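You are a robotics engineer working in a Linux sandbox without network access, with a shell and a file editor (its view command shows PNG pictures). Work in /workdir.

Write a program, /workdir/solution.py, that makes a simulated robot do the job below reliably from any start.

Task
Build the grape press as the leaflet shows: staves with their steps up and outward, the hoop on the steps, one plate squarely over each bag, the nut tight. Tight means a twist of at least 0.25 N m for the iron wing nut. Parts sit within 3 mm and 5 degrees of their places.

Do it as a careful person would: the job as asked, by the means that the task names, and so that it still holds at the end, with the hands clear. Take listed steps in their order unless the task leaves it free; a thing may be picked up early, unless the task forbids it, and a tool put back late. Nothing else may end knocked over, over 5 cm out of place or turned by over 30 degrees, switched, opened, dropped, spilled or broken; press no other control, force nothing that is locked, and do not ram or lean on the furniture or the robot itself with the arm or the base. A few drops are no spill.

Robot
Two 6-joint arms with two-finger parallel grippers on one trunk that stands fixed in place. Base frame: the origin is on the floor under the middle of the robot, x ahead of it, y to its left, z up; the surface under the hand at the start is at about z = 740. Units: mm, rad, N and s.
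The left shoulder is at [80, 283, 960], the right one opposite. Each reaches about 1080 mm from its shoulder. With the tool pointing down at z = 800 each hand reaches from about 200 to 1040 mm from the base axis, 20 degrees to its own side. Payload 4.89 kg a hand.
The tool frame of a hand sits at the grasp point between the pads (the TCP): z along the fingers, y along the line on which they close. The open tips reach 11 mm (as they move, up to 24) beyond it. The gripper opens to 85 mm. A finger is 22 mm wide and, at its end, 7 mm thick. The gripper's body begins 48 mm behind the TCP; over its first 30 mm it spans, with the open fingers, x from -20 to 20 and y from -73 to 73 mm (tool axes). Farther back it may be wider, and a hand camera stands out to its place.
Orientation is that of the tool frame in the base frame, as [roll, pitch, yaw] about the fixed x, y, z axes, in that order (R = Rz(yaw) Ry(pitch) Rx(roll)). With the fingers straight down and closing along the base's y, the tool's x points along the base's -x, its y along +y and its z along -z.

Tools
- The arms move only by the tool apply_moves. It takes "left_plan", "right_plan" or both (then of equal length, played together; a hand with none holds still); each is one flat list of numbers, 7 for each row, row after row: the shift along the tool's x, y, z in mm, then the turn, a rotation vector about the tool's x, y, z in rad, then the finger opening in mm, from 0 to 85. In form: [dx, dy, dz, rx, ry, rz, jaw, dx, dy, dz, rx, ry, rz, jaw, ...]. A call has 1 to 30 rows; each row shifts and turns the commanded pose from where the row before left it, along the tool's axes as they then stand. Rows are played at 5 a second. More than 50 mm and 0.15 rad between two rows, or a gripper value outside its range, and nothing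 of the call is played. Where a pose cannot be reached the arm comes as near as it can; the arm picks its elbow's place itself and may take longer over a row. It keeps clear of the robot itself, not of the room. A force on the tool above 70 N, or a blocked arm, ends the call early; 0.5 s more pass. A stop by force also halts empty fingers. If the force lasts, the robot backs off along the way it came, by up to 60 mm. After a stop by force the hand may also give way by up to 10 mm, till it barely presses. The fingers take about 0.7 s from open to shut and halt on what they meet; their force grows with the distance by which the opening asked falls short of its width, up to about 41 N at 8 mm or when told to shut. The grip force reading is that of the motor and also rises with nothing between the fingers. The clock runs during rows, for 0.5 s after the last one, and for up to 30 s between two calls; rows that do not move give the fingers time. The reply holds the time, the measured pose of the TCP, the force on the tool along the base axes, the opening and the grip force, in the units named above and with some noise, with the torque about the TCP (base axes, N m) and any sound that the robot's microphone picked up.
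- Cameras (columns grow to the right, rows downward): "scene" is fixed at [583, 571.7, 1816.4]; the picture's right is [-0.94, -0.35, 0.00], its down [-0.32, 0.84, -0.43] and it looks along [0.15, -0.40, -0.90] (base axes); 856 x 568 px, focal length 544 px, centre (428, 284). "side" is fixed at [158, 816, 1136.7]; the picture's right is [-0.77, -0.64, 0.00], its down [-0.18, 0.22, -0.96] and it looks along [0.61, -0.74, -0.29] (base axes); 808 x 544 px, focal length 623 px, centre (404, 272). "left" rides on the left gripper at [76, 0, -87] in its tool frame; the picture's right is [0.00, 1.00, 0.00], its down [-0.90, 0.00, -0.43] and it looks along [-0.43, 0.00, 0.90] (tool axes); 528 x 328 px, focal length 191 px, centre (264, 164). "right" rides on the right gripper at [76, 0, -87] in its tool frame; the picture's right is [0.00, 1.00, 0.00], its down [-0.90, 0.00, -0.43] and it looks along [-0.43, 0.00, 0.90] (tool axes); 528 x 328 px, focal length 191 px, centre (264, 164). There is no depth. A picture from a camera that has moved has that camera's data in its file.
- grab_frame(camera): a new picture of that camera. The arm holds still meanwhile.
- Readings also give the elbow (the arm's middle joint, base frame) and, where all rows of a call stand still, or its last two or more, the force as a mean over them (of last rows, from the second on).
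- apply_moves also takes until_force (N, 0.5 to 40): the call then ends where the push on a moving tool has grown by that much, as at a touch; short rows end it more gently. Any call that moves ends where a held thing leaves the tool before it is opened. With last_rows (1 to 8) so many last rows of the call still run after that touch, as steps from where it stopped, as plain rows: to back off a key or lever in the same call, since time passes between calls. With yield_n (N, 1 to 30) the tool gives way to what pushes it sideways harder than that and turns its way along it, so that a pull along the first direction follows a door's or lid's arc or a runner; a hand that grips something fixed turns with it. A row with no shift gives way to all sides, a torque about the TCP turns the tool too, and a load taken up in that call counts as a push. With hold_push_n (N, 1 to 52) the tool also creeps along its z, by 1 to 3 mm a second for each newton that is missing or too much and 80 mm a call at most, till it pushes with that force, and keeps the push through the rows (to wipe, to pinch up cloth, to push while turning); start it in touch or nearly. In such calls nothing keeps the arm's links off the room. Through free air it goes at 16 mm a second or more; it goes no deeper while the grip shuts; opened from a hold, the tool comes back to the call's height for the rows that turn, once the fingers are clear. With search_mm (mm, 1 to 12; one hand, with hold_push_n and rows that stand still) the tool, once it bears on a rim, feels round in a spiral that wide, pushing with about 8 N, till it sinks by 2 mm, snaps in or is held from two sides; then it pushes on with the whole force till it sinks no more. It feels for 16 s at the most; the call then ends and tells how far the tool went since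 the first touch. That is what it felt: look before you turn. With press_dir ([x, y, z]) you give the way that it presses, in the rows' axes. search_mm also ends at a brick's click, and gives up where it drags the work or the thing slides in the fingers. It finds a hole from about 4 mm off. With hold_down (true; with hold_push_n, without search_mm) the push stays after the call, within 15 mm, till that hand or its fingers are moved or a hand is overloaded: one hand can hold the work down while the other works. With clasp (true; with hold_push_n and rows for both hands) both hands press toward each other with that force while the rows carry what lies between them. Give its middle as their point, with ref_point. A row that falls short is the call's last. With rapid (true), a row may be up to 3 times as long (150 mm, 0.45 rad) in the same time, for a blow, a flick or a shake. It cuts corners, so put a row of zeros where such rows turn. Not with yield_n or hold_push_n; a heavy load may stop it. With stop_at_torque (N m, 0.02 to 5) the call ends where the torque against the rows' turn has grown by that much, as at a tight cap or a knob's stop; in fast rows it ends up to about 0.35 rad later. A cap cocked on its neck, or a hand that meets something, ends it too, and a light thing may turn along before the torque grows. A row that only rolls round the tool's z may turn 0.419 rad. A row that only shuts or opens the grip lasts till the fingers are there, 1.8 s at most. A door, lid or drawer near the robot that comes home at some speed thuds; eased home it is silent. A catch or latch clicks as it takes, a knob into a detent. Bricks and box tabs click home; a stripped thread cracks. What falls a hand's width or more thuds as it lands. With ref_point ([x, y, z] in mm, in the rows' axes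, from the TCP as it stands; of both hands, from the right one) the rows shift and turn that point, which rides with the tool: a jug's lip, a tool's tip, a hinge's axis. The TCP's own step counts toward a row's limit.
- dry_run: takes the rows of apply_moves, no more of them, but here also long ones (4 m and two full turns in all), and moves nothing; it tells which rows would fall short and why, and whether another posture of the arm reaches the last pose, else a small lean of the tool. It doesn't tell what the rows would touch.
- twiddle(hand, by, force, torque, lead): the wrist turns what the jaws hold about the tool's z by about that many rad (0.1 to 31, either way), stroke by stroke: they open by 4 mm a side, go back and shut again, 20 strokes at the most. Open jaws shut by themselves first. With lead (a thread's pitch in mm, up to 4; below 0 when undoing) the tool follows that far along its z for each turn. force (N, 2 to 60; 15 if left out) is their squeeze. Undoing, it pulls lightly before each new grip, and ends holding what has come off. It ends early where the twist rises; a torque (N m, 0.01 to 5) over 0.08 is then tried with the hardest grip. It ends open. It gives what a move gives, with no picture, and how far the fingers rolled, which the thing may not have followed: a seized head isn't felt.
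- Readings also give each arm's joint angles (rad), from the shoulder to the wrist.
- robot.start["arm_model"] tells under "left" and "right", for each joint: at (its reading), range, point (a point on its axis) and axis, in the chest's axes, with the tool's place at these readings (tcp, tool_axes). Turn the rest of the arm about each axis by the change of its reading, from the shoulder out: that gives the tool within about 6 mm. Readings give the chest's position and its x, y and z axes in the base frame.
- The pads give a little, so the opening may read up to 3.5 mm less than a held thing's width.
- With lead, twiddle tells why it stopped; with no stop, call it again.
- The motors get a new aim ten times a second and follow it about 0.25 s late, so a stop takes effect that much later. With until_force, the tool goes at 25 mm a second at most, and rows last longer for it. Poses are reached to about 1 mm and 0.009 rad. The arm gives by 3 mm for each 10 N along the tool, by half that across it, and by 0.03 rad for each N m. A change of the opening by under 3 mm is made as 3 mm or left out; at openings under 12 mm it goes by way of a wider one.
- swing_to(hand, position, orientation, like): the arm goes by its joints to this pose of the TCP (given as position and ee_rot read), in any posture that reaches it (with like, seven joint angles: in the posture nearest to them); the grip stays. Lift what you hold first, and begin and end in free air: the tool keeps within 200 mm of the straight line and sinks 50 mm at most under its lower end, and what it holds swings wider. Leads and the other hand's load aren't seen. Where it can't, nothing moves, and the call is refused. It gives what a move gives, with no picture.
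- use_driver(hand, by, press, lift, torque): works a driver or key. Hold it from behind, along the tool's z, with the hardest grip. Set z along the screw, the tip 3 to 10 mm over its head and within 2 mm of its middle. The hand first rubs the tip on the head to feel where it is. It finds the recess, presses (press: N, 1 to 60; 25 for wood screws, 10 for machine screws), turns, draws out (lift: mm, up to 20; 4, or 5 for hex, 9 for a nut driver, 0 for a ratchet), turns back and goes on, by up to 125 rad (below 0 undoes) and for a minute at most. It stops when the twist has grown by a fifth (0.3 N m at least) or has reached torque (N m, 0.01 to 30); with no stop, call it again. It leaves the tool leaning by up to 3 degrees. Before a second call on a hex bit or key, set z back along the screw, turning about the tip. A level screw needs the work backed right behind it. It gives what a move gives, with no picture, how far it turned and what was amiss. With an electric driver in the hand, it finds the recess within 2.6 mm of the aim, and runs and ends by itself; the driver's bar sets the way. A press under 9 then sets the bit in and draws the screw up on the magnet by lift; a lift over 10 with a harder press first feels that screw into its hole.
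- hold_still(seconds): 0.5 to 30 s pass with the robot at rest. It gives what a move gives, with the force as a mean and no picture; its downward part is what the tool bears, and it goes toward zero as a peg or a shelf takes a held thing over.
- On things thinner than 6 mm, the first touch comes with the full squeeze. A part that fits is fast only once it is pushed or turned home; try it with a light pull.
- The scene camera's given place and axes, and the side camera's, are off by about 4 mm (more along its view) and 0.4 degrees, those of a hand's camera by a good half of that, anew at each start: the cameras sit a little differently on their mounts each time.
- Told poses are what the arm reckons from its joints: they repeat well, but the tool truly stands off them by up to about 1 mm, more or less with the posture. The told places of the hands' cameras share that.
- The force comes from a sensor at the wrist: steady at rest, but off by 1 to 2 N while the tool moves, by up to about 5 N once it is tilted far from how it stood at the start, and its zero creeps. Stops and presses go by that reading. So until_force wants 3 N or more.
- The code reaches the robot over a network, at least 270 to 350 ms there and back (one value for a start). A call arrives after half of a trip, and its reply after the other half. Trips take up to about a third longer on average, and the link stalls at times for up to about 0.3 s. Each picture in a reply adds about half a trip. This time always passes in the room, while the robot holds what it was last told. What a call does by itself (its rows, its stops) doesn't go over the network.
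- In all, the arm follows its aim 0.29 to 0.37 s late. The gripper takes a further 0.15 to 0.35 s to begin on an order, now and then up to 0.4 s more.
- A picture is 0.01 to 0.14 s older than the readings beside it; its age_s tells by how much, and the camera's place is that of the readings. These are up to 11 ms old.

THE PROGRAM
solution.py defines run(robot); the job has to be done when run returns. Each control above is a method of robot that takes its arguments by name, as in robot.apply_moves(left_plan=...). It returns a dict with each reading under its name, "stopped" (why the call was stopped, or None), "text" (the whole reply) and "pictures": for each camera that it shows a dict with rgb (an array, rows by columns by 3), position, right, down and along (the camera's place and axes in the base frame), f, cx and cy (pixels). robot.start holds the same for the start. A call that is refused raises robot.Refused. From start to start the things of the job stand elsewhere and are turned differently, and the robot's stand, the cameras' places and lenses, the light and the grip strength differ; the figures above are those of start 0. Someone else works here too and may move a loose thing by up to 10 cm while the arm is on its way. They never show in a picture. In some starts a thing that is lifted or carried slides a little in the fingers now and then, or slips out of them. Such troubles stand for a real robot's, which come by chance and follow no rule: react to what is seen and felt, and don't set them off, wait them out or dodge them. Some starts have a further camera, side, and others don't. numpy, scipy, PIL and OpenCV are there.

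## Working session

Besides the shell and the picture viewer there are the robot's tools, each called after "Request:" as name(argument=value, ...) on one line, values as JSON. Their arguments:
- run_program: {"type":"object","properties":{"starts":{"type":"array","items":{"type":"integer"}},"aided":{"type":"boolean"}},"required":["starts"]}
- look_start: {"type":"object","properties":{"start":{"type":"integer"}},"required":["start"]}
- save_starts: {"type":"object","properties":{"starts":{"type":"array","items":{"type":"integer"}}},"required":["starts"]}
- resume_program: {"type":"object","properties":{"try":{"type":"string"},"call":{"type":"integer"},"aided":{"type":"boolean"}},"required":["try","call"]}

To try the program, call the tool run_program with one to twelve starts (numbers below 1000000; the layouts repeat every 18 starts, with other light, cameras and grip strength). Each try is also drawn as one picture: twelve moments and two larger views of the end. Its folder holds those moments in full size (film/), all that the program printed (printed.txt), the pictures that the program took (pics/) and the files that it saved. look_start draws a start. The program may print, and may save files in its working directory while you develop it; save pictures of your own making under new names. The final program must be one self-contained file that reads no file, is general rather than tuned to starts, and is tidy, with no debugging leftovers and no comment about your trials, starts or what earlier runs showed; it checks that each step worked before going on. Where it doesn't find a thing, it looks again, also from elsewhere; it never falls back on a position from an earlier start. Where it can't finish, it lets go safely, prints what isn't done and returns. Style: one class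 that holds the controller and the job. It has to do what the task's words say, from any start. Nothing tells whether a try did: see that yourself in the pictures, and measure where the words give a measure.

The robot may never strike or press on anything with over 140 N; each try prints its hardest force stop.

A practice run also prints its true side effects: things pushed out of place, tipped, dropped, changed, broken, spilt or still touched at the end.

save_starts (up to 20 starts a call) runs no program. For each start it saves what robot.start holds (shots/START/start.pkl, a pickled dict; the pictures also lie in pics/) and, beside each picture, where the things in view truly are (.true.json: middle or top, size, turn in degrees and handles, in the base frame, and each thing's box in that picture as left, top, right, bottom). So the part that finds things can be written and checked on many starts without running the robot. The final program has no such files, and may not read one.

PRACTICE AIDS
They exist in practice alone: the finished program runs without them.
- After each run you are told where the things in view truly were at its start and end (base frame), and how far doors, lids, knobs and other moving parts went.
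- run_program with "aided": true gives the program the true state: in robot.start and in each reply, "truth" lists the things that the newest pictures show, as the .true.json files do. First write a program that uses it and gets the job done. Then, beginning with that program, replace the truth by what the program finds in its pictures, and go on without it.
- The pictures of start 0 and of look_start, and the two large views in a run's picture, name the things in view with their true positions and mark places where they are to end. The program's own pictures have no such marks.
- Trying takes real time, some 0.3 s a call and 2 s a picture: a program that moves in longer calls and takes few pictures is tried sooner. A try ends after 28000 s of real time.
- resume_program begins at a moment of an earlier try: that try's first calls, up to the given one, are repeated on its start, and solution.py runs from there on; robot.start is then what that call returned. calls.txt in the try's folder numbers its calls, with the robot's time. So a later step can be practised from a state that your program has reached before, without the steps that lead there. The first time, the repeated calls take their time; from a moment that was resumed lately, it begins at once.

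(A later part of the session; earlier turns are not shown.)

```bash
cd /workdir && cat src/d_grips.py; cat src/c_arm.py
```

```text
# ---------------------------------------------------------------- parts and their grips

BACK_OFF, LIFT, SPARE = 50.0, 32.0, 6
# How many there are, where to cut them for the search, the yaws to try, the merit that a find
# needs, and how much lower a part may hang when it has slid in the fingers.
PARTS = {
    "leaflet": Record(count=1, cuts=(4,), yaws=np.arange(-0.7, 0.71, 0.035), merit=0.95),
    "jug": Record(count=1, cuts=(40, 120), yaws=(0,), merit=0.7),
    "rack": Record(count=2, cuts=(19,), yaws=circle(120)[:60], merit=1.2),
    "block": Record(count=1, cuts=(10, 24), yaws=(0,), merit=1.0, sag=12),
    "plate": Record(count=2, cuts=(11, 35), yaws=circle(48), merit=1.1, sag=14),
    "bag": Record(count=2, cuts=(8, 42), yaws=circle(48), merit=1.27, sag=12),
    "hoop": Record(count=1, cuts=(3, 13), yaws=circle(72)[:36], merit=1.0, sag=90),
    "nut": Record(count=1, cuts=(10, 20), yaws=circle(48)[:24], merit=1.08, sag=12),
    "stave": Record(count=0, sag=12),
}
ORDER = ("bag", "stave", "hoop", "plate", "block", "nut")
NUT_LOOSE, NUT_TIGHT, PITCH, TWIST = 171.0, FLOOR + BAG_TOP + PLATE_TOP + BLOCK_TOP, 2.0, 0.5


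def make_thing(kind, pose):
    return Record(kind=kind, shape=model(kind), pose=pose, home=pose, rack=None, place=None,
                  lost=False, astray=False, views=[])


def middle_of(thing):
    return apply(thing.pose, thing.shape.middle)


def tilt_of(pose):
    return np.arccos(np.clip(pose[2, 2], -1, 1))


def grounded(shape, pose):
    """The pose, raised or lowered till the shape touches the table."""
    return lifted(pose, TABLE - apply(pose, shape.cloud)[:, 2].min())


@lru_cache(None)
def broad_faces(kind):
    """The normals of the faces on which a part may lie."""
    hull = ConvexHull(np.vstack(model(kind).solids))
    a, b, c = hull.points[hull.simplices].transpose(1, 0, 2)
    normals, areas = hull.equations[:, :3], norm(np.cross(b - a, c - a), axis=1) / 2
    return thinned(normals[(normals @ normals.T > 0.999) @ areas > 200], 0.15)


def lying_poses(thing, pose):
    """The poses near the given one in which a part lies on the table with a broad face."""
    middle, found = frame(apply(pose, thing.shape.middle)), []
    for x, y, z in broad_faces(thing.kind) @ pose[:3, :3].T:
        if z < -0.35 and pose[2, 3] - grounded(thing.shape, pose)[2, 3] < 14:
            turn = np.array([-y, x, 0]) * np.arccos(min(-z, 1)) / (np.hypot(x, y) + 1e-9)
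            found.append(grounded(thing.shape, about(middle, turn=turn) @ pose))
    return found


def pointing_down(position, yaw=0.0):
    return frame(position) @ yawed(yaw) @ DOWN


def pinches(width, opening, choices):
    """A family of grips of one width.

    A choice is the point under the finger tips, the yaw of the hand, its lean about
    the line on which the fingers close, and a cost.
    """
    poses = [pointing_down(np.add(point, (0, 0, 11 * abs(np.sin(lean)))), yaw)
             @ frame(turn=(0, lean, 0)) @ frame((0, 0, -finger_tip(width)))
             for point, yaw, lean, _ in choices]
    return Record(width=width, opening=opening, poses=np.array(poses),
                  costs=np.array([choice[3] for choice in choices]))


@lru_cache(None)
def grips(kind):
    """The families of grips for a kind of part, in the part's frame."""
    across, along, leans = (PI / 2, -PI / 2), (0, PI), np.radians(np.arange(-48, 49, 12))
    every = itertools.product
    if kind == "stave":
        return [pinches(8, 17, [((-3, 0, STEP + 2), yaw, lean, 3 * lean ** 2)
                                for yaw, lean in every(across, leans)]),
                pinches(28, 37, [((0, 0, 72), yaw, lean, 2 + 2 * lean ** 2)
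                                 for yaw, lean in every(along, leans)])]
    if kind == "bag":
        return [pinches(43, 52, [((39.7, aside, 17), yaw, lean,
                                  (lean - 0.2) ** 2 + (aside / 14) ** 2 + np.sin(yaw) * lean * aside / 10)
                                 for yaw, lean, aside in every(across, leans, range(-24, 25, 4))])]
    if kind == "hoop":
        return [pinches(5, 18, [((0, 95.5 * end, 2), yaw, lean, 3 * lean ** 2 + (np.sin(yaw) * end < 0) / 2)
                                for end, yaw, lean in every((1, -1), across, leans[1:-1])])]
    if kind == "plate":
        return [pinches(16, 22, [((34.2, aside, height), yaw, lean,
                                  2 * lean ** 2 + (aside / 30) ** 2 + (height - 16) / 10)
                                 for yaw, lean, aside, height
                                 in every(across, leans, range(-27, 28, 9), (16, 26.5))])]
    if kind == "block":
        return [pinches(39, 49, [((0, 0, 13.5), yaw, lean, 3 * lean ** 2)
                                 for yaw, lean in every(circle(12), leans)])]
    return [pinches(32, 42, [((0, 0, 3), yaw, lean, 3 * lean ** 2)
                             for yaw, lean in every(across, leans)])]


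def wraps(shape, width, line, points, yaws=(0,)):
    """A family of grips from all round; the fingers close along the line through the points."""
    closing = {"x": yawed(PI / 2), "y": np.eye(4), "z": frame(turn=(PI / 2, 0, 0))}[line]
    tip, cloud = finger_tip(width), thinned(shape.cloud, 4)
    contacts = np.array([yawed(yaw) @ frame(point) @ closing @ yawed(flip)
                         for yaw, point, flip in itertools.product(yaws, points, (0, PI))])
    depth, angle = np.array(list(itertools.product((-2.5, 1, 5, 10), circle(24)))).T
    ways = np.array([frame(turn=(0, a, 0)) @ frame((0, 0, d - tip)) for d, a in zip(depth, angle)])
    poses = (contacts[:, None] @ ways).reshape(-1, 4, 4)
    costs = (2 + norm(contacts[:, :3, 3] - shape.middle, axis=1)[:, None] / 40 - depth / 8).ravel()
    x, y, z = placed(inv(poses), cloud).T
    x, y = np.abs(x), np.abs(y)
    clear = ~((z < tip + 2) & (x < 13) & (y > width / 2 + 2) & (y < width / 2 + 28)
              | (z < tip - 38) & (x < 22) & (y < 75) | (z < -78)).any(axis=0)
    return Record(width=width, opening=min(width + 9, 85), poses=poses[clear], costs=costs[clear])


@lru_cache(None)
def spare_grips(kind):
    """Grips for a part that lies where its usual ones can't take it."""
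    length = box([0], [0], range(12, 73, 12))
    choices = {
        "stave": [(28, "y", length), (14, "x", length)],
        "bag": [(43, "x", box([39.7], (-12, 0, 12), (14, 25, 36))),
                (50, "z", box([38], (-25, 0, 25), [25]))],
        "hoop": [(3, "x", [(80.9, 0, 8)], circle(24)), (16, "z", [(80.9, 0, 8)], circle(12))],
        "plate": [(79, "y", [(34.2, 0, 26)]), (16, "x", box([34.2], (-25, 0, 25), [27])),
                  (13, "z", [*box([13], (-50, -20, 20, 50), [6.7]), (55, 0, 6.7)]),
                  (37, "z", box([34.2], (-25, 0, 25), [18.7]))],
        "block": [(39, "x", [(0, 0, 19)], circle(12)[:6]), (12, "z", [(37, 0, 6)], circle(12))],
        "nut": [(32, "x", [(0, 0, 11)], (-0.5, 0, 0.5)), (7, "x", [(0, 33, 18)], (0, PI)),
                (22, "z", [(0, 0, 11)])],
    }
    return [wraps(model(kind), *choice) for choice in choices[kind]]


def places(kind):
    """Where the parts of a kind go, in the press's frame; each place lists its equal poses."""
    plate_rest = FLOOR + BAG_TOP
    if kind == "stave":
        angles = sorted(circle(12) - 11 * PI / 12, key=abs)
        return [[yawed(angle) @ frame((SOCKET_RADIUS, 0, FLOOR))] for angle in angles]
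    if kind in ("bag", "plate"):
        return [[frame((0, 0, FLOOR if kind == "bag" else plate_rest), (0, 0, yaw))]
                for yaw in (0, PI)]
    height, yaws = {"hoop": (FLOOR + STEP, (0, PI)), "block": (plate_rest + PLATE_TOP, circle(12)),
                    "nut": (NUT_LOOSE, circle(12))}[kind]
    return [[frame((0, 0, height), (0, 0, yaw)) for yaw in yaws]]


def sits_at(thing, goal, tolerance):
    """Whether a part is that near to a place; a part on the spindle may have any yaw."""
    off = middle_of(thing) - apply(goal, thing.shape.middle)
    angle = tilt_of(thing.pose) if thing.kind in ("block", "nut") else gap(thing.pose, goal)[1]
    if norm(off) < 20: print("off place", thing.kind, off, round(np.degrees(angle), 1))  #D
    return norm(off * (1, 1, 0.6)) < tolerance and angle < 0.028 * tolerance


def headroom(thing, pose, layers, least=LIFT):
    """How high over a pose the part has to be to hang free, even if it slides."""
    points = apply(pose, thing.shape.cloud)
    depth = (layers[1][map_cells(points)] - points[:, 2]).max()
    return max(depth + PARTS[thing.kind].sag + 4, least)


def grip_costs(hand, family, pose, rise, layers, spare=0):
    """Adds to the grips' costs that of working at a part's pose and up to rise over it."""
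    cloud, costs = gripper(min(family.opening + spare, 85)).cloud, family.costs
    tools = pose @ family.poses
    stations = [tools, lifted(tools, rise), tools @ frame((0, 0, -BACK_OFF)),
                lifted(tools, rise / 2), tools @ frame((0, 0, -BACK_OFF / 2))]
    for station in stations[:3]:
        joints, fine = joints_for(hand, station)
        costs = costs + np.where(fine, 0.3 * ramp(joints[:, 2], 0.45, 0.17), np.inf)
    least = np.full(len(costs), MARGINS[-1])
    for station in stations:
        left = np.isfinite(costs) & (least > 0)
        if left.any():
            least[left] = np.minimum(least[left], tool_room(hand, station[left], layers, cloud))
    return costs + np.where(least > 0, 2 / np.maximum(least, 1), np.inf)


def takings(families, thing, pose, layers):
    """The grips that can take a part at the pose, as a family for each hand and width."""
    found, rise = [], headroom(thing, pose, layers)
    for hand, family in itertools.product(HANDS, families):
        costs = grip_costs(hand, family, pose, rise, layers, SPARE)
        fine = np.isfinite(costs)
        if fine.any():
            found.append(Record(hand=hand, width=family.width, opening=family.opening,
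                                poses=family.poses[fine], costs=costs[fine]))
    return found


def transfer(families, thing, start, goals, layers):
    """The cheapest move with one of these grips from a pose to one of the goals, or None."""
    best = None
    for family, goal in itertools.product(families, goals):
        hand, rise = family.hand, headroom(thing, goal, layers)
        costs = grip_costs(hand, family, goal, rise, layers)
        if not np.isfinite(costs).any():
            continue
        spins = [joints_for(hand, pose @ family.poses)[0][:, 5] for pose in (start, goal)]
        costs += 0.05 * np.abs(spins[0] - spins[1]) + 0.3 * (SIDE[hand] * (start - goal)[1, 3] < 0)
        if not best or costs.min() < best.cost:
            best = Record(hand=hand, width=family.width, opening=family.opening, thing=thing,
                          goal=goal, rise=rise, grip=family.poses[costs.argmin()],
                          cost=costs.min(), final=False)
    return best


# ---------------------------------------------------------------- arms and paths

DOWN = frame(turn=(0, PI, 0))
SHOULDER = {hand: np.array([60.0, 420.0 * SIDE[hand], 960.0]) for hand in HANDS}
UPPER_ARM, FOREARM, WRIST_ASIDE, WRIST_AHEAD, HAND_LENGTH = 425.0, 392.0, 134.0, 100.0, 242.0
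SPIN_LIMIT = 2.98
MAP_LOW, MAP_SIZE = (330, -760), (1000, 1520)
MARGINS = np.array([0, 2, 4, 7, 12, 20, 32])
BALL = thinned(lathe([(np.sin(a), np.cos(a)) for a in np.linspace(0, PI, 7)], circle(12)), 0.3)


def joints_for(hand, tools):
    """Heading, shoulder, elbow, pitch, roll and spin for tool poses, and which are in reach."""
    tools = np.array(tools)
    x, y, z = (tools[:, :3, 3] - HAND_LENGTH * tools[:, :3, 2] - SHOULDER[hand]).T
    out = np.maximum(np.hypot(x, y), 2 * WRIST_ASIDE)
    heading = np.arctan2(y, x) + SIDE[hand] * np.arcsin(WRIST_ASIDE / out)
    turn = (Rotation.from_euler("z", -heading[:, None])
            * Rotation.from_matrix((tools @ DOWN)[:, :3, :3]))
    pitch, roll, spin = turn.as_euler("YXZ").T
    ahead = np.sqrt(out ** 2 - WRIST_ASIDE ** 2) - WRIST_AHEAD * np.cos(pitch)
    up = z + WRIST_AHEAD * np.sin(pitch)
    cosine = (ahead ** 2 + up ** 2 - UPPER_ARM ** 2 - FOREARM ** 2) / (2 * UPPER_ARM * FOREARM)
    elbow = np.arccos(np.clip(cosine, -1, 1))
    shoulder = np.arctan2(ahead, up) - np.arctan2(FOREARM * np.sin(elbow),
                                                  UPPER_ARM + FOREARM * np.cos(elbow))
    fine = ((elbow > 0.17) & (elbow < 2.45) & (out > 2.5 * WRIST_ASIDE) & (pitch > -1.35)
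            & (pitch < 0.85) & (np.abs(roll) < 1.15) & (np.abs(spin) < SPIN_LIMIT + 0.02))
    return np.column_stack([heading, shoulder, elbow, pitch, roll, spin]), fine


def postures(hand, joints):
    """The tool poses at these joint angles, and the middles of balls that fill the arm."""
    heading, shoulder, elbow, pitch = joints.T[:4, :, None]
    up = np.array([0, 0, 1])
    ahead = np.cos(heading) * (1, 0, 0) + np.sin(heading) * (0, 1, 0)
    bend = SHOULDER[hand] + UPPER_ARM * (np.sin(shoulder) * ahead + np.cos(shoulder) * up)
    first = bend + FOREARM * (np.sin(shoulder + elbow) * ahead + np.cos(shoulder + elbow) * up)
    second = first + WRIST_ASIDE * SIDE[hand] * np.cross(ahead, up)
    third = second + WRIST_AHEAD * (np.cos(pitch) * ahead - np.sin(pitch) * up)
    tools = np.tile(np.eye(4), (len(joints), 1, 1))
    turn = Rotation.from_euler("z", heading) * Rotation.from_euler("YXZ", joints[:, 3:])
    tools[:, :3, :3] = turn.as_matrix() @ DOWN[:3, :3]
    tools[:, :3, 3] = third + HAND_LENGTH * tools[:, :3, 2]
    links = [(bend, first, 7), (first, second, 3), (second, third, 3),
             (third, third + 70 * tools[:, :3, 2], 2)]
    return tools, np.stack([a + (b - a) * share for a, b, count in links
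                            for share in np.linspace(0, 1, count)], axis=1)


def map_cells(points):
    x, y = (np.clip(points[..., i] - MAP_LOW[i], 0, MAP_SIZE[i] - 1).astype(np.int32) for i in (0, 1))
    return x * MAP_SIZE[1] + y


def relief(things):
    """Maps of how high one must be to keep each of the margins from the things and the table."""
    heights = np.full(MAP_SIZE, TABLE, np.float32)
    for thing in things:
        points = apply(thing.pose, thing.shape.cloud).astype(np.float32)
        np.maximum.at(heights.reshape(-1), map_cells(points), points[:, 2])
    layers = []
    for margin, step in zip(MARGINS[1:], np.diff(MARGINS)):
        span = np.arange(-step, step + 1)
        heights = cv2.dilate(heights, np.uint8(np.hypot(*np.meshgrid(span, span)) < step + 0.3))
        layers.append(heights.ravel() + np.float32(0.9 * margin - 1))
    return np.array(layers)


def placed(poses, cloud):
    """The cloud of points at each of the poses."""
    poses = poses.astype(np.float32)
    return cloud.astype(np.float32) @ poses[:, :3, :3].transpose(0, 2, 1) + poses[:, None, :3, 3]


def room(layers, clouds):
    """For each cloud of points, the widest margin that it keeps."""
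    cells, heights = map_cells(clouds), clouds[..., 2]
    near = np.nonzero(heights <= layers[-1][cells])
    kept = np.full(len(clouds), len(layers))
    np.minimum.at(kept, near[0], (heights[near] > layers[:, cells[near]]).sum(axis=0))
    return MARGINS[kept]


def arm_room(hand, joints, layers, cloud):
    """The margin that the arm and the cloud that rides on its tool keep at each posture."""
    tools, balls = postures(hand, joints)
    arm = (balls[:, 3:, None] + 60 * BALL).reshape(len(tools), -1, 3)
    return np.minimum(room(layers, placed(tools, cloud)), room(layers, arm))


def tool_room(hand, tools, layers, cloud):
    """The same for tool poses; it is -1 where they are out of reach."""
    joints, fine = joints_for(hand, tools)
    margins = np.full(len(joints), -1)
    if fine.any():
        margins[fine] = arm_room(hand, joints[fine], layers, cloud)
    return margins


def stride(first, second):
    """About how far the hand's points travel between two postures."""
    return norm((first - second) * (800, 700, 400, 300, 250, 110), axis=-1)


def route(hand, start, goal, layers, cloud, risk):
    """The cheapest clear way between two tool poses, or None.

    It is a list of legs, each with its postures and their margins. Narrow places cost
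    extra, and so does what risk says of the tool poses.
    """
    poses = [start, goal]
    for end in (start, goal):
        home = (SHOULDER[hand] - end[:3, 3]) * (1, 1, 0)
        home /= norm(home)
        shifts = [home * back + (0, 0, up) for back, up in
                  ((0, 30), (0, 60), (0, 100), (0, 140), (0, 200), (40, 0), (40, 100), (90, 40),
                   (90, 150), (160, 120), (160, 240))]
        shifts += [np.array([45 * np.cos(a), 45 * np.sin(a), 15]) for a in circle(8)]
        poses += [frame(shift) @ end for shift in shifts + [-70 * end[:3, 2], -140 * end[:3, 2]]]
    nodes, fine = joints_for(hand, poses)
    margins = arm_room(hand, nodes, layers, cloud)
    least = min(4, *margins[:2])
    nodes = np.vstack([nodes[:2], nodes[2:][(fine & (margins >= max(least, 4)))[2:]]])
    costs, legs = 1.35 * stride(nodes[:, None], nodes) + 50, {}
    for _ in range(400):
        total, came = dijkstra(costs, indices=0, return_predecessors=True)
        if total[1] > 1e5:
            break
        way = [1]
        while way[0]:
            way.insert(0, came[way[0]])
        pairs = list(zip(way, way[1:]))
        if all(pair in legs for pair in pairs):
            return [legs[pair] for pair in pairs]
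        for a, b in set(pairs) - set(legs):
            length = stride(nodes[a], nodes[b])
            joints = np.linspace(nodes[a], nodes[b], int(length / 14) + 3)
            margins = arm_room(hand, joints, layers, cloud)
            away = np.minimum(stride(joints, nodes[0]), stride(joints, nodes[1]))
            needed = np.where(away < 25, least, np.where(away < 220, max(least, 2), 12))
            dear = 3 * ramp(margins, 32, 2) ** 2 + risk(postures(hand, joints)[0])
            costs[a, b] = length * (1 + dear.mean()) + 50 + 1e6 * (margins < needed).any()
            legs[a, b] = Record(joints=joints, margins=margins)
    return None


def paced(hand, leg, speed):
    """Tool poses along a leg, a row apart: slow at its ends and in narrow places."""
    tools = postures(hand, leg.joints)[0]
    steps = np.array([gap(a, b) for a, b in zip(tools, tools[1:])])
    way = np.append(0, np.cumsum(np.maximum(steps[:, 0], steps[:, 1] * 320) + 1e-6))
    limits = np.clip(leg.margins * 2.0, 10, speed)
    limits[[0, -1]] = 5
    marks = [0.0]
    while marks[-1] < way[-1]:
        pace = np.sqrt(limits ** 2 + 16 * np.abs(way - marks[-1])).min()
        marks.append(marks[-1] + min(pace, speed))
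    marks = np.array(marks[1:]) * way[-1] / marks[-1]
    joints = np.column_stack([np.interp(marks, way, column) for column in leg.joints.T])
    return list(postures(hand, joints)[0])
```

```bash
cd /workdir && cat src/a_shapes.py
```

```text
"""Builds the grape press: bags, staves, hoop, half plates, block and wing nut.

Every part has a model made of convex solids. The models are searched for by colour,
fitted to the edges in the hand cameras' pictures, and used to plan grips and paths.
Units are mm, rad and N; a pose is a 4 x 4 matrix in the base frame.
"""
import itertools
from collections import Counter
from contextlib import suppress
from functools import lru_cache
from types import SimpleNamespace as Record

import cv2
import numpy as np
from numpy.linalg import inv, norm
from scipy.sparse.csgraph import dijkstra
from scipy.spatial import ConvexHull
from scipy.spatial.transform import Rotation

PI = np.pi
HANDS = ("left", "right")
SIDE = {"left": 1, "right": -1}
TABLE = 740.0

# The press, in heights over the table and distances from the spindle.
FLOOR, SOCKET_TOP, SPINDLE_TOP, SOCKET_RADIUS = 45.0, 59.0, 185.0, 76.5
STEP, STAVE_TOP, BAG_TOP, PLATE_TOP, BLOCK_TOP = 78.0, 100.0, 50.0, 37.5, 26.0
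RACK_FLOOR, RACK_TOP, RACK_PITCH = 6.0, 22.0, 46.0


# ---------------------------------------------------------------- poses and solids

def frame(shift=(0, 0, 0), turn=(0, 0, 0)):
    pose = np.eye(4)
    pose[:3, :3] = Rotation.from_rotvec(np.array(turn, float)).as_matrix()
    pose[:3, 3] = shift
    return pose


def yawed(angle):
    return frame(turn=(0, 0, angle))


def lifted(pose, height):
    return frame((0, 0, height)) @ pose


def about(axes, shift=(0, 0, 0), turn=(0, 0, 0)):
    """The move that shifts along and turns about the given axes."""
    return axes @ frame(shift, turn) @ inv(axes)


def apply(pose, points):
    return np.asarray(points, float) @ pose[:3, :3].T + pose[:3, 3]


def turn_of(pose):
    return Rotation.from_matrix(pose[:3, :3]).as_rotvec()


def yaw_of(pose):
    return np.arctan2(pose[1, 0], pose[0, 0])


def gap(first, second):
    """Distance and angle between two poses."""
    between = inv(first) @ second
    return norm(between[:3, 3]), norm(turn_of(between))


def blend(first, second, share):
    """The pose at that share of the straight way from one pose to another."""
    between = inv(first) @ second
    return first @ frame(between[:3, 3] * share, turn_of(between) * share)


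def circle(count):
    return np.arange(count) * 2 * PI / count


def box(xs, ys, zs):
    return np.array(list(itertools.product(xs, ys, zs)), float)


def slab(outline, half_width):
    return np.array([(x, y, z) for x, z in outline for y in (-half_width, half_width)], float)


def lathe(outline, angles):
    return np.array([(r * np.cos(a), r * np.sin(a), z) for r, z in outline for a in angles])


def ring(outline, count):
    return [lathe(outline, (a, a + 2 * PI / count)) for a in circle(count)]


def segment(radius, chord, z):
    """The part of a circle beyond a chord that lies at that distance along x."""
    end = np.arccos(chord / radius)
    return lathe([(radius, z)], np.linspace(-end, end, 25))


def skin(solid, spacing):
    """Points all over the surface of a convex solid."""
    points = []
    for corners in solid[ConvexHull(solid).simplices]:
        sides = norm(corners - np.roll(corners, 1, axis=0), axis=1)
        a, b, c = np.roll(corners, 1 - int(sides.argmin()), axis=0)
        along = np.linspace(0, 1, int(sides.max() / spacing) + 2)[:, None, None]
        across = np.linspace(0, 1, int(sides.min() / spacing) + 2)[None, :, None]
        points.append((c + along * (a + across * (b - a) - c)).reshape(-1, 3))
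    return np.vstack(points)


def thinned(points, spacing):
    return points[np.unique(np.round(points / spacing), axis=0, return_index=True)[1]]


def depths(shape, points):
    """For each point and each solid of the shape, how far outside of it the point lies."""
    beyond = points @ shape.planes[:, :3].T + shape.planes[:, 3]
    return np.maximum.reduceat(beyond, shape.starts, axis=1)


def hides(shape, points, eye):
    """Which points the shape hides from the eye; all in the shape's own frame."""
    at_point = points @ shape.planes[:, :3].T + shape.planes[:, 3]
    at_eye = shape.planes[:, :3] @ eye + shape.planes[:, 3]
    crossing = at_point / (at_point - at_eye + 1e-9)
    enter = np.where(at_point > 0, np.where(at_eye > 0, 2, crossing), 0)
    leave = np.where((at_point <= 0) & (at_eye > 0), crossing, 1)
    return (np.maximum.reduceat(enter, shape.starts, axis=1)
            < np.minimum.reduceat(leave, shape.starts, axis=1)).any(axis=1)


def make_shape(solids, spacing=2.5):
    """Planes, edge points and surface points of a list of (colour, convex solid)."""
    planes, rows = [], []
    for _, solid in solids:
        hull = ConvexHull(solid)
        faces = hull.equations
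        planes.append(faces[np.unique(faces.round(4), axis=0, return_index=True)[1]])
        for face, corner in np.ndindex(hull.neighbors.shape):
            other = hull.neighbors[face, corner]
            if other > face and faces[face, :3] @ faces[other, :3] < 0.9995:
                a, b = solid[np.delete(hull.simplices[face], corner)]
                count = max(1, int(norm(b - a) / spacing))
                rows += [(a + (b - a) * (i + 0.5) / count, (b - a) / norm(b - a),
                          faces[face, :3], faces[other, :3]) for i in range(count)]
    cloud = thinned(np.vstack([skin(solid, spacing) for _, solid in solids]), spacing)
    shape = Record(planes=np.vstack(planes), starts=np.cumsum([0] + [len(p) for p in planes[:-1]]),
                   colours=[colour for colour, _ in solids], cloud=cloud,
                   solids=[solid for _, solid in solids],
                   middle=(cloud.min(axis=0) + cloud.max(axis=0)) / 2,
                   radius=norm(np.ptp(cloud, axis=0)) / 2)
    points, tangents, first, second = np.array(rows).transpose(1, 0, 2)
    cosine = (first * second).sum(axis=1, keepdims=True)
    sine = np.sqrt(1 - cosine ** 2 + 1e-9)
    over_first, over_second, over_edge = (
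        depths(shape, points + 0.1 * way).min(axis=1) < 0
        for way in (first / 2 + (cosine * first - second) / sine,
                    second / 2 + (cosine * second - first) / sine, first + second))
    real = ~(over_first & over_second) & (over_edge | ~(over_first | over_second))
    out = np.where(over_edge[:, None], np.where(over_first, 1, -1)[:, None] * (second - first),
                   first + second)
    shape.edges = Record(points=points[real], tangents=tangents[real], out=out[real],
                         first=first[real], second=second[real], nook=over_edge[real],
                         sharp=cosine[real, 0] < 0.85)
    return shape


@lru_cache(None)
def model(kind):
    """The shape of a thing; its origin is where it stands, on its axis if it has one."""
    if kind == "press":
        solids = [lathe([(102, FLOOR), (100, 42)], circle(48))]
        solids += ring([(101, FLOOR), (107.8, 58), (112.2, 58), (106.3, 41.5), (101, 42)], 60)
        solids.append(box((-1.7, 1.7), (-62.5, 62.5), (FLOOR, 53)))
        for angle, side in itertools.product(circle(12) + PI / 12, range(4)):
            near, half = (15, 5) if side % 2 else (8, 10)
            wall = slab([(near, FLOOR), (near, SOCKET_TOP - 2.8), (near + 3.8, SOCKET_TOP),
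                         (near + 3.8, FLOOR)], half)
            solids.append(apply(yawed(angle) @ frame((SOCKET_RADIUS, 0, 0)) @ yawed(side * PI / 2),
                                wall))
        solids.append(slab([(-106, 44), (-106, 35), (-135, 21), (-138, 29)], 4.5))
        return make_shape([("red", solid) for solid in solids], 3.0)
    if kind == "rim":
        return make_shape([("red", lathe([(112.2, 56), (112.2, 58)], circle(60)))], 4.0)
    if kind == "spindle":
        outline = [(8, FLOOR), (8, SPINDLE_TOP - 3), (6, SPINDLE_TOP)]
        return make_shape([("white", lathe(outline, circle(16)))])
    if kind == "stave":
        tongue = [(-7, STEP), (-7, STAVE_TOP), (-1.7, STAVE_TOP), (0.9, 93), (0.9, STEP)]
        return make_shape([("wood", box((-7, 7), (-14.2, 14.2), (0, STEP))),
                           ("wood", slab(tongue, 14.2))], 2.0)
    if kind == "rack":
        return make_shape([("wood", box((-138, 138), (-28, 28), (0, RACK_TOP)))], 3.0)
    if kind == "bag":
        shape = make_shape([("purple", np.vstack([
            (segment(62, 18, z) - (40, 0, 0)) * (scale, scale, 1) + (40, 0, 0)
            for low, scale in ((0, 0.83), (5, 0.93), (14, 0.975)) for z in (low, BAG_TOP - low)]))])
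        shape.edges.sharp[:] = False
        return shape
    if kind == "hoop":
        solids = ring([(79.4, 0), (79.4, 16), (82.4, 16), (82.4, 0)], 60)
        solids += [box((-2.7, 2.7), (82.2 * end, 106 * end), (0.3, 15.7)) for end in (-1, 1)]
        return make_shape([("iron", solid) for solid in solids])
    if kind == "plate":
        return make_shape([("wood", np.vstack([segment(66.3, 0.8, z) for z in (0, 13.5)])),
                           ("bar", box((26.3, 42.2), (-39.7, 39.7), (13.5, PLATE_TOP)))])
    if kind == "block":
        boss = ring([(8.7, 12), (8.7, BLOCK_TOP), (19.8, BLOCK_TOP), (19.8, 12)], 30)
        return make_shape([("wood", lathe([(48, 0), (48, 12)], circle(60)))]
                          + [("red", solid) for solid in boss])
    if kind == "nut":
        wing = slab([(15, 4), (15, 19), (45, 29.7), (49.6, 26), (49.6, 17), (45, 10.6)], 3.4)
        solids = ring([(8.3, 0), (8.3, 21.8), (16, 21.8), (16, 0)], 30)
        solids += [apply(yawed(end * PI / 2), wing) for end in (-1, 1)]
        return make_shape([("iron", solid) for solid in solids], 2.0)
    if kind == "clutter":
        return make_shape([("wood", box((-250, 180), (-600, 600), (0, 110)))], 12.0)
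    if kind == "leaflet":
        return make_shape([("white", slab([(0, 0), (150, 0), (150, 272), (0, 5)], 210))], 8.0)
    return make_shape([("blue", lathe([(45, 0), (60, 160)], circle(16)))], 8.0)


def finger_tip(opening):
    """How far the finger tips reach beyond the TCP."""
    return 10.6 + 0.93 * (np.sqrt(57.15 ** 2 - (opening / 2 - 4.9) ** 2) - 43)


@lru_cache(None)
def gripper(opening):
    """The convex solids of a hand in its tool frame, pads first, and points on them."""
    def link(joints, half_width):
        return np.array([(x, y + 6.3 * np.cos(a), z + 6.3 * np.sin(a))
                         for y, z in joints for a in circle(8) for x in (-half_width, half_width)])

    spread, tip = opening / 2 - 4.9, finger_tip(opening)
    drive = 0.588 - np.arcsin(spread / 57.15)
    inner, outer = (12.7 + spread, tip - 44.5), (30.6 + spread, tip - 51)
    knuckle = (30.6 + 31.8 * np.cos(drive), -83.5 + 31.8 * np.sin(drive))
    finger = [box((-11, 11), (opening / 2, opening / 2 + 7), (tip - 38, tip)),
              link([inner, outer, (opening / 2 + 8, tip - 23)], 7.5),
              link([(12.7, -77), inner], 19), link([knuckle, outer], 13.5),
              link([(30.6, -83.5), knuckle], 13.5)]
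    solids = [solid * (1, end, 1) for solid in finger for end in (1, -1)]
    solids += [box((-19, 19), (-30, 30), (-98, -50)), lathe([(39, -95), (39, -142)], circle(16)),
               box((60, 96), (-15, 15), (-117, -80)), box((-58, -37), (-20, 20), (-128, -84))]
    cloud = np.vstack([thinned(skin(solid, step), step)
                       for solid, step in zip(solids, [3] * 2 + [5] * 8 + [8] * 4)])
    return Record(solids=solids, cloud=cloud)
```

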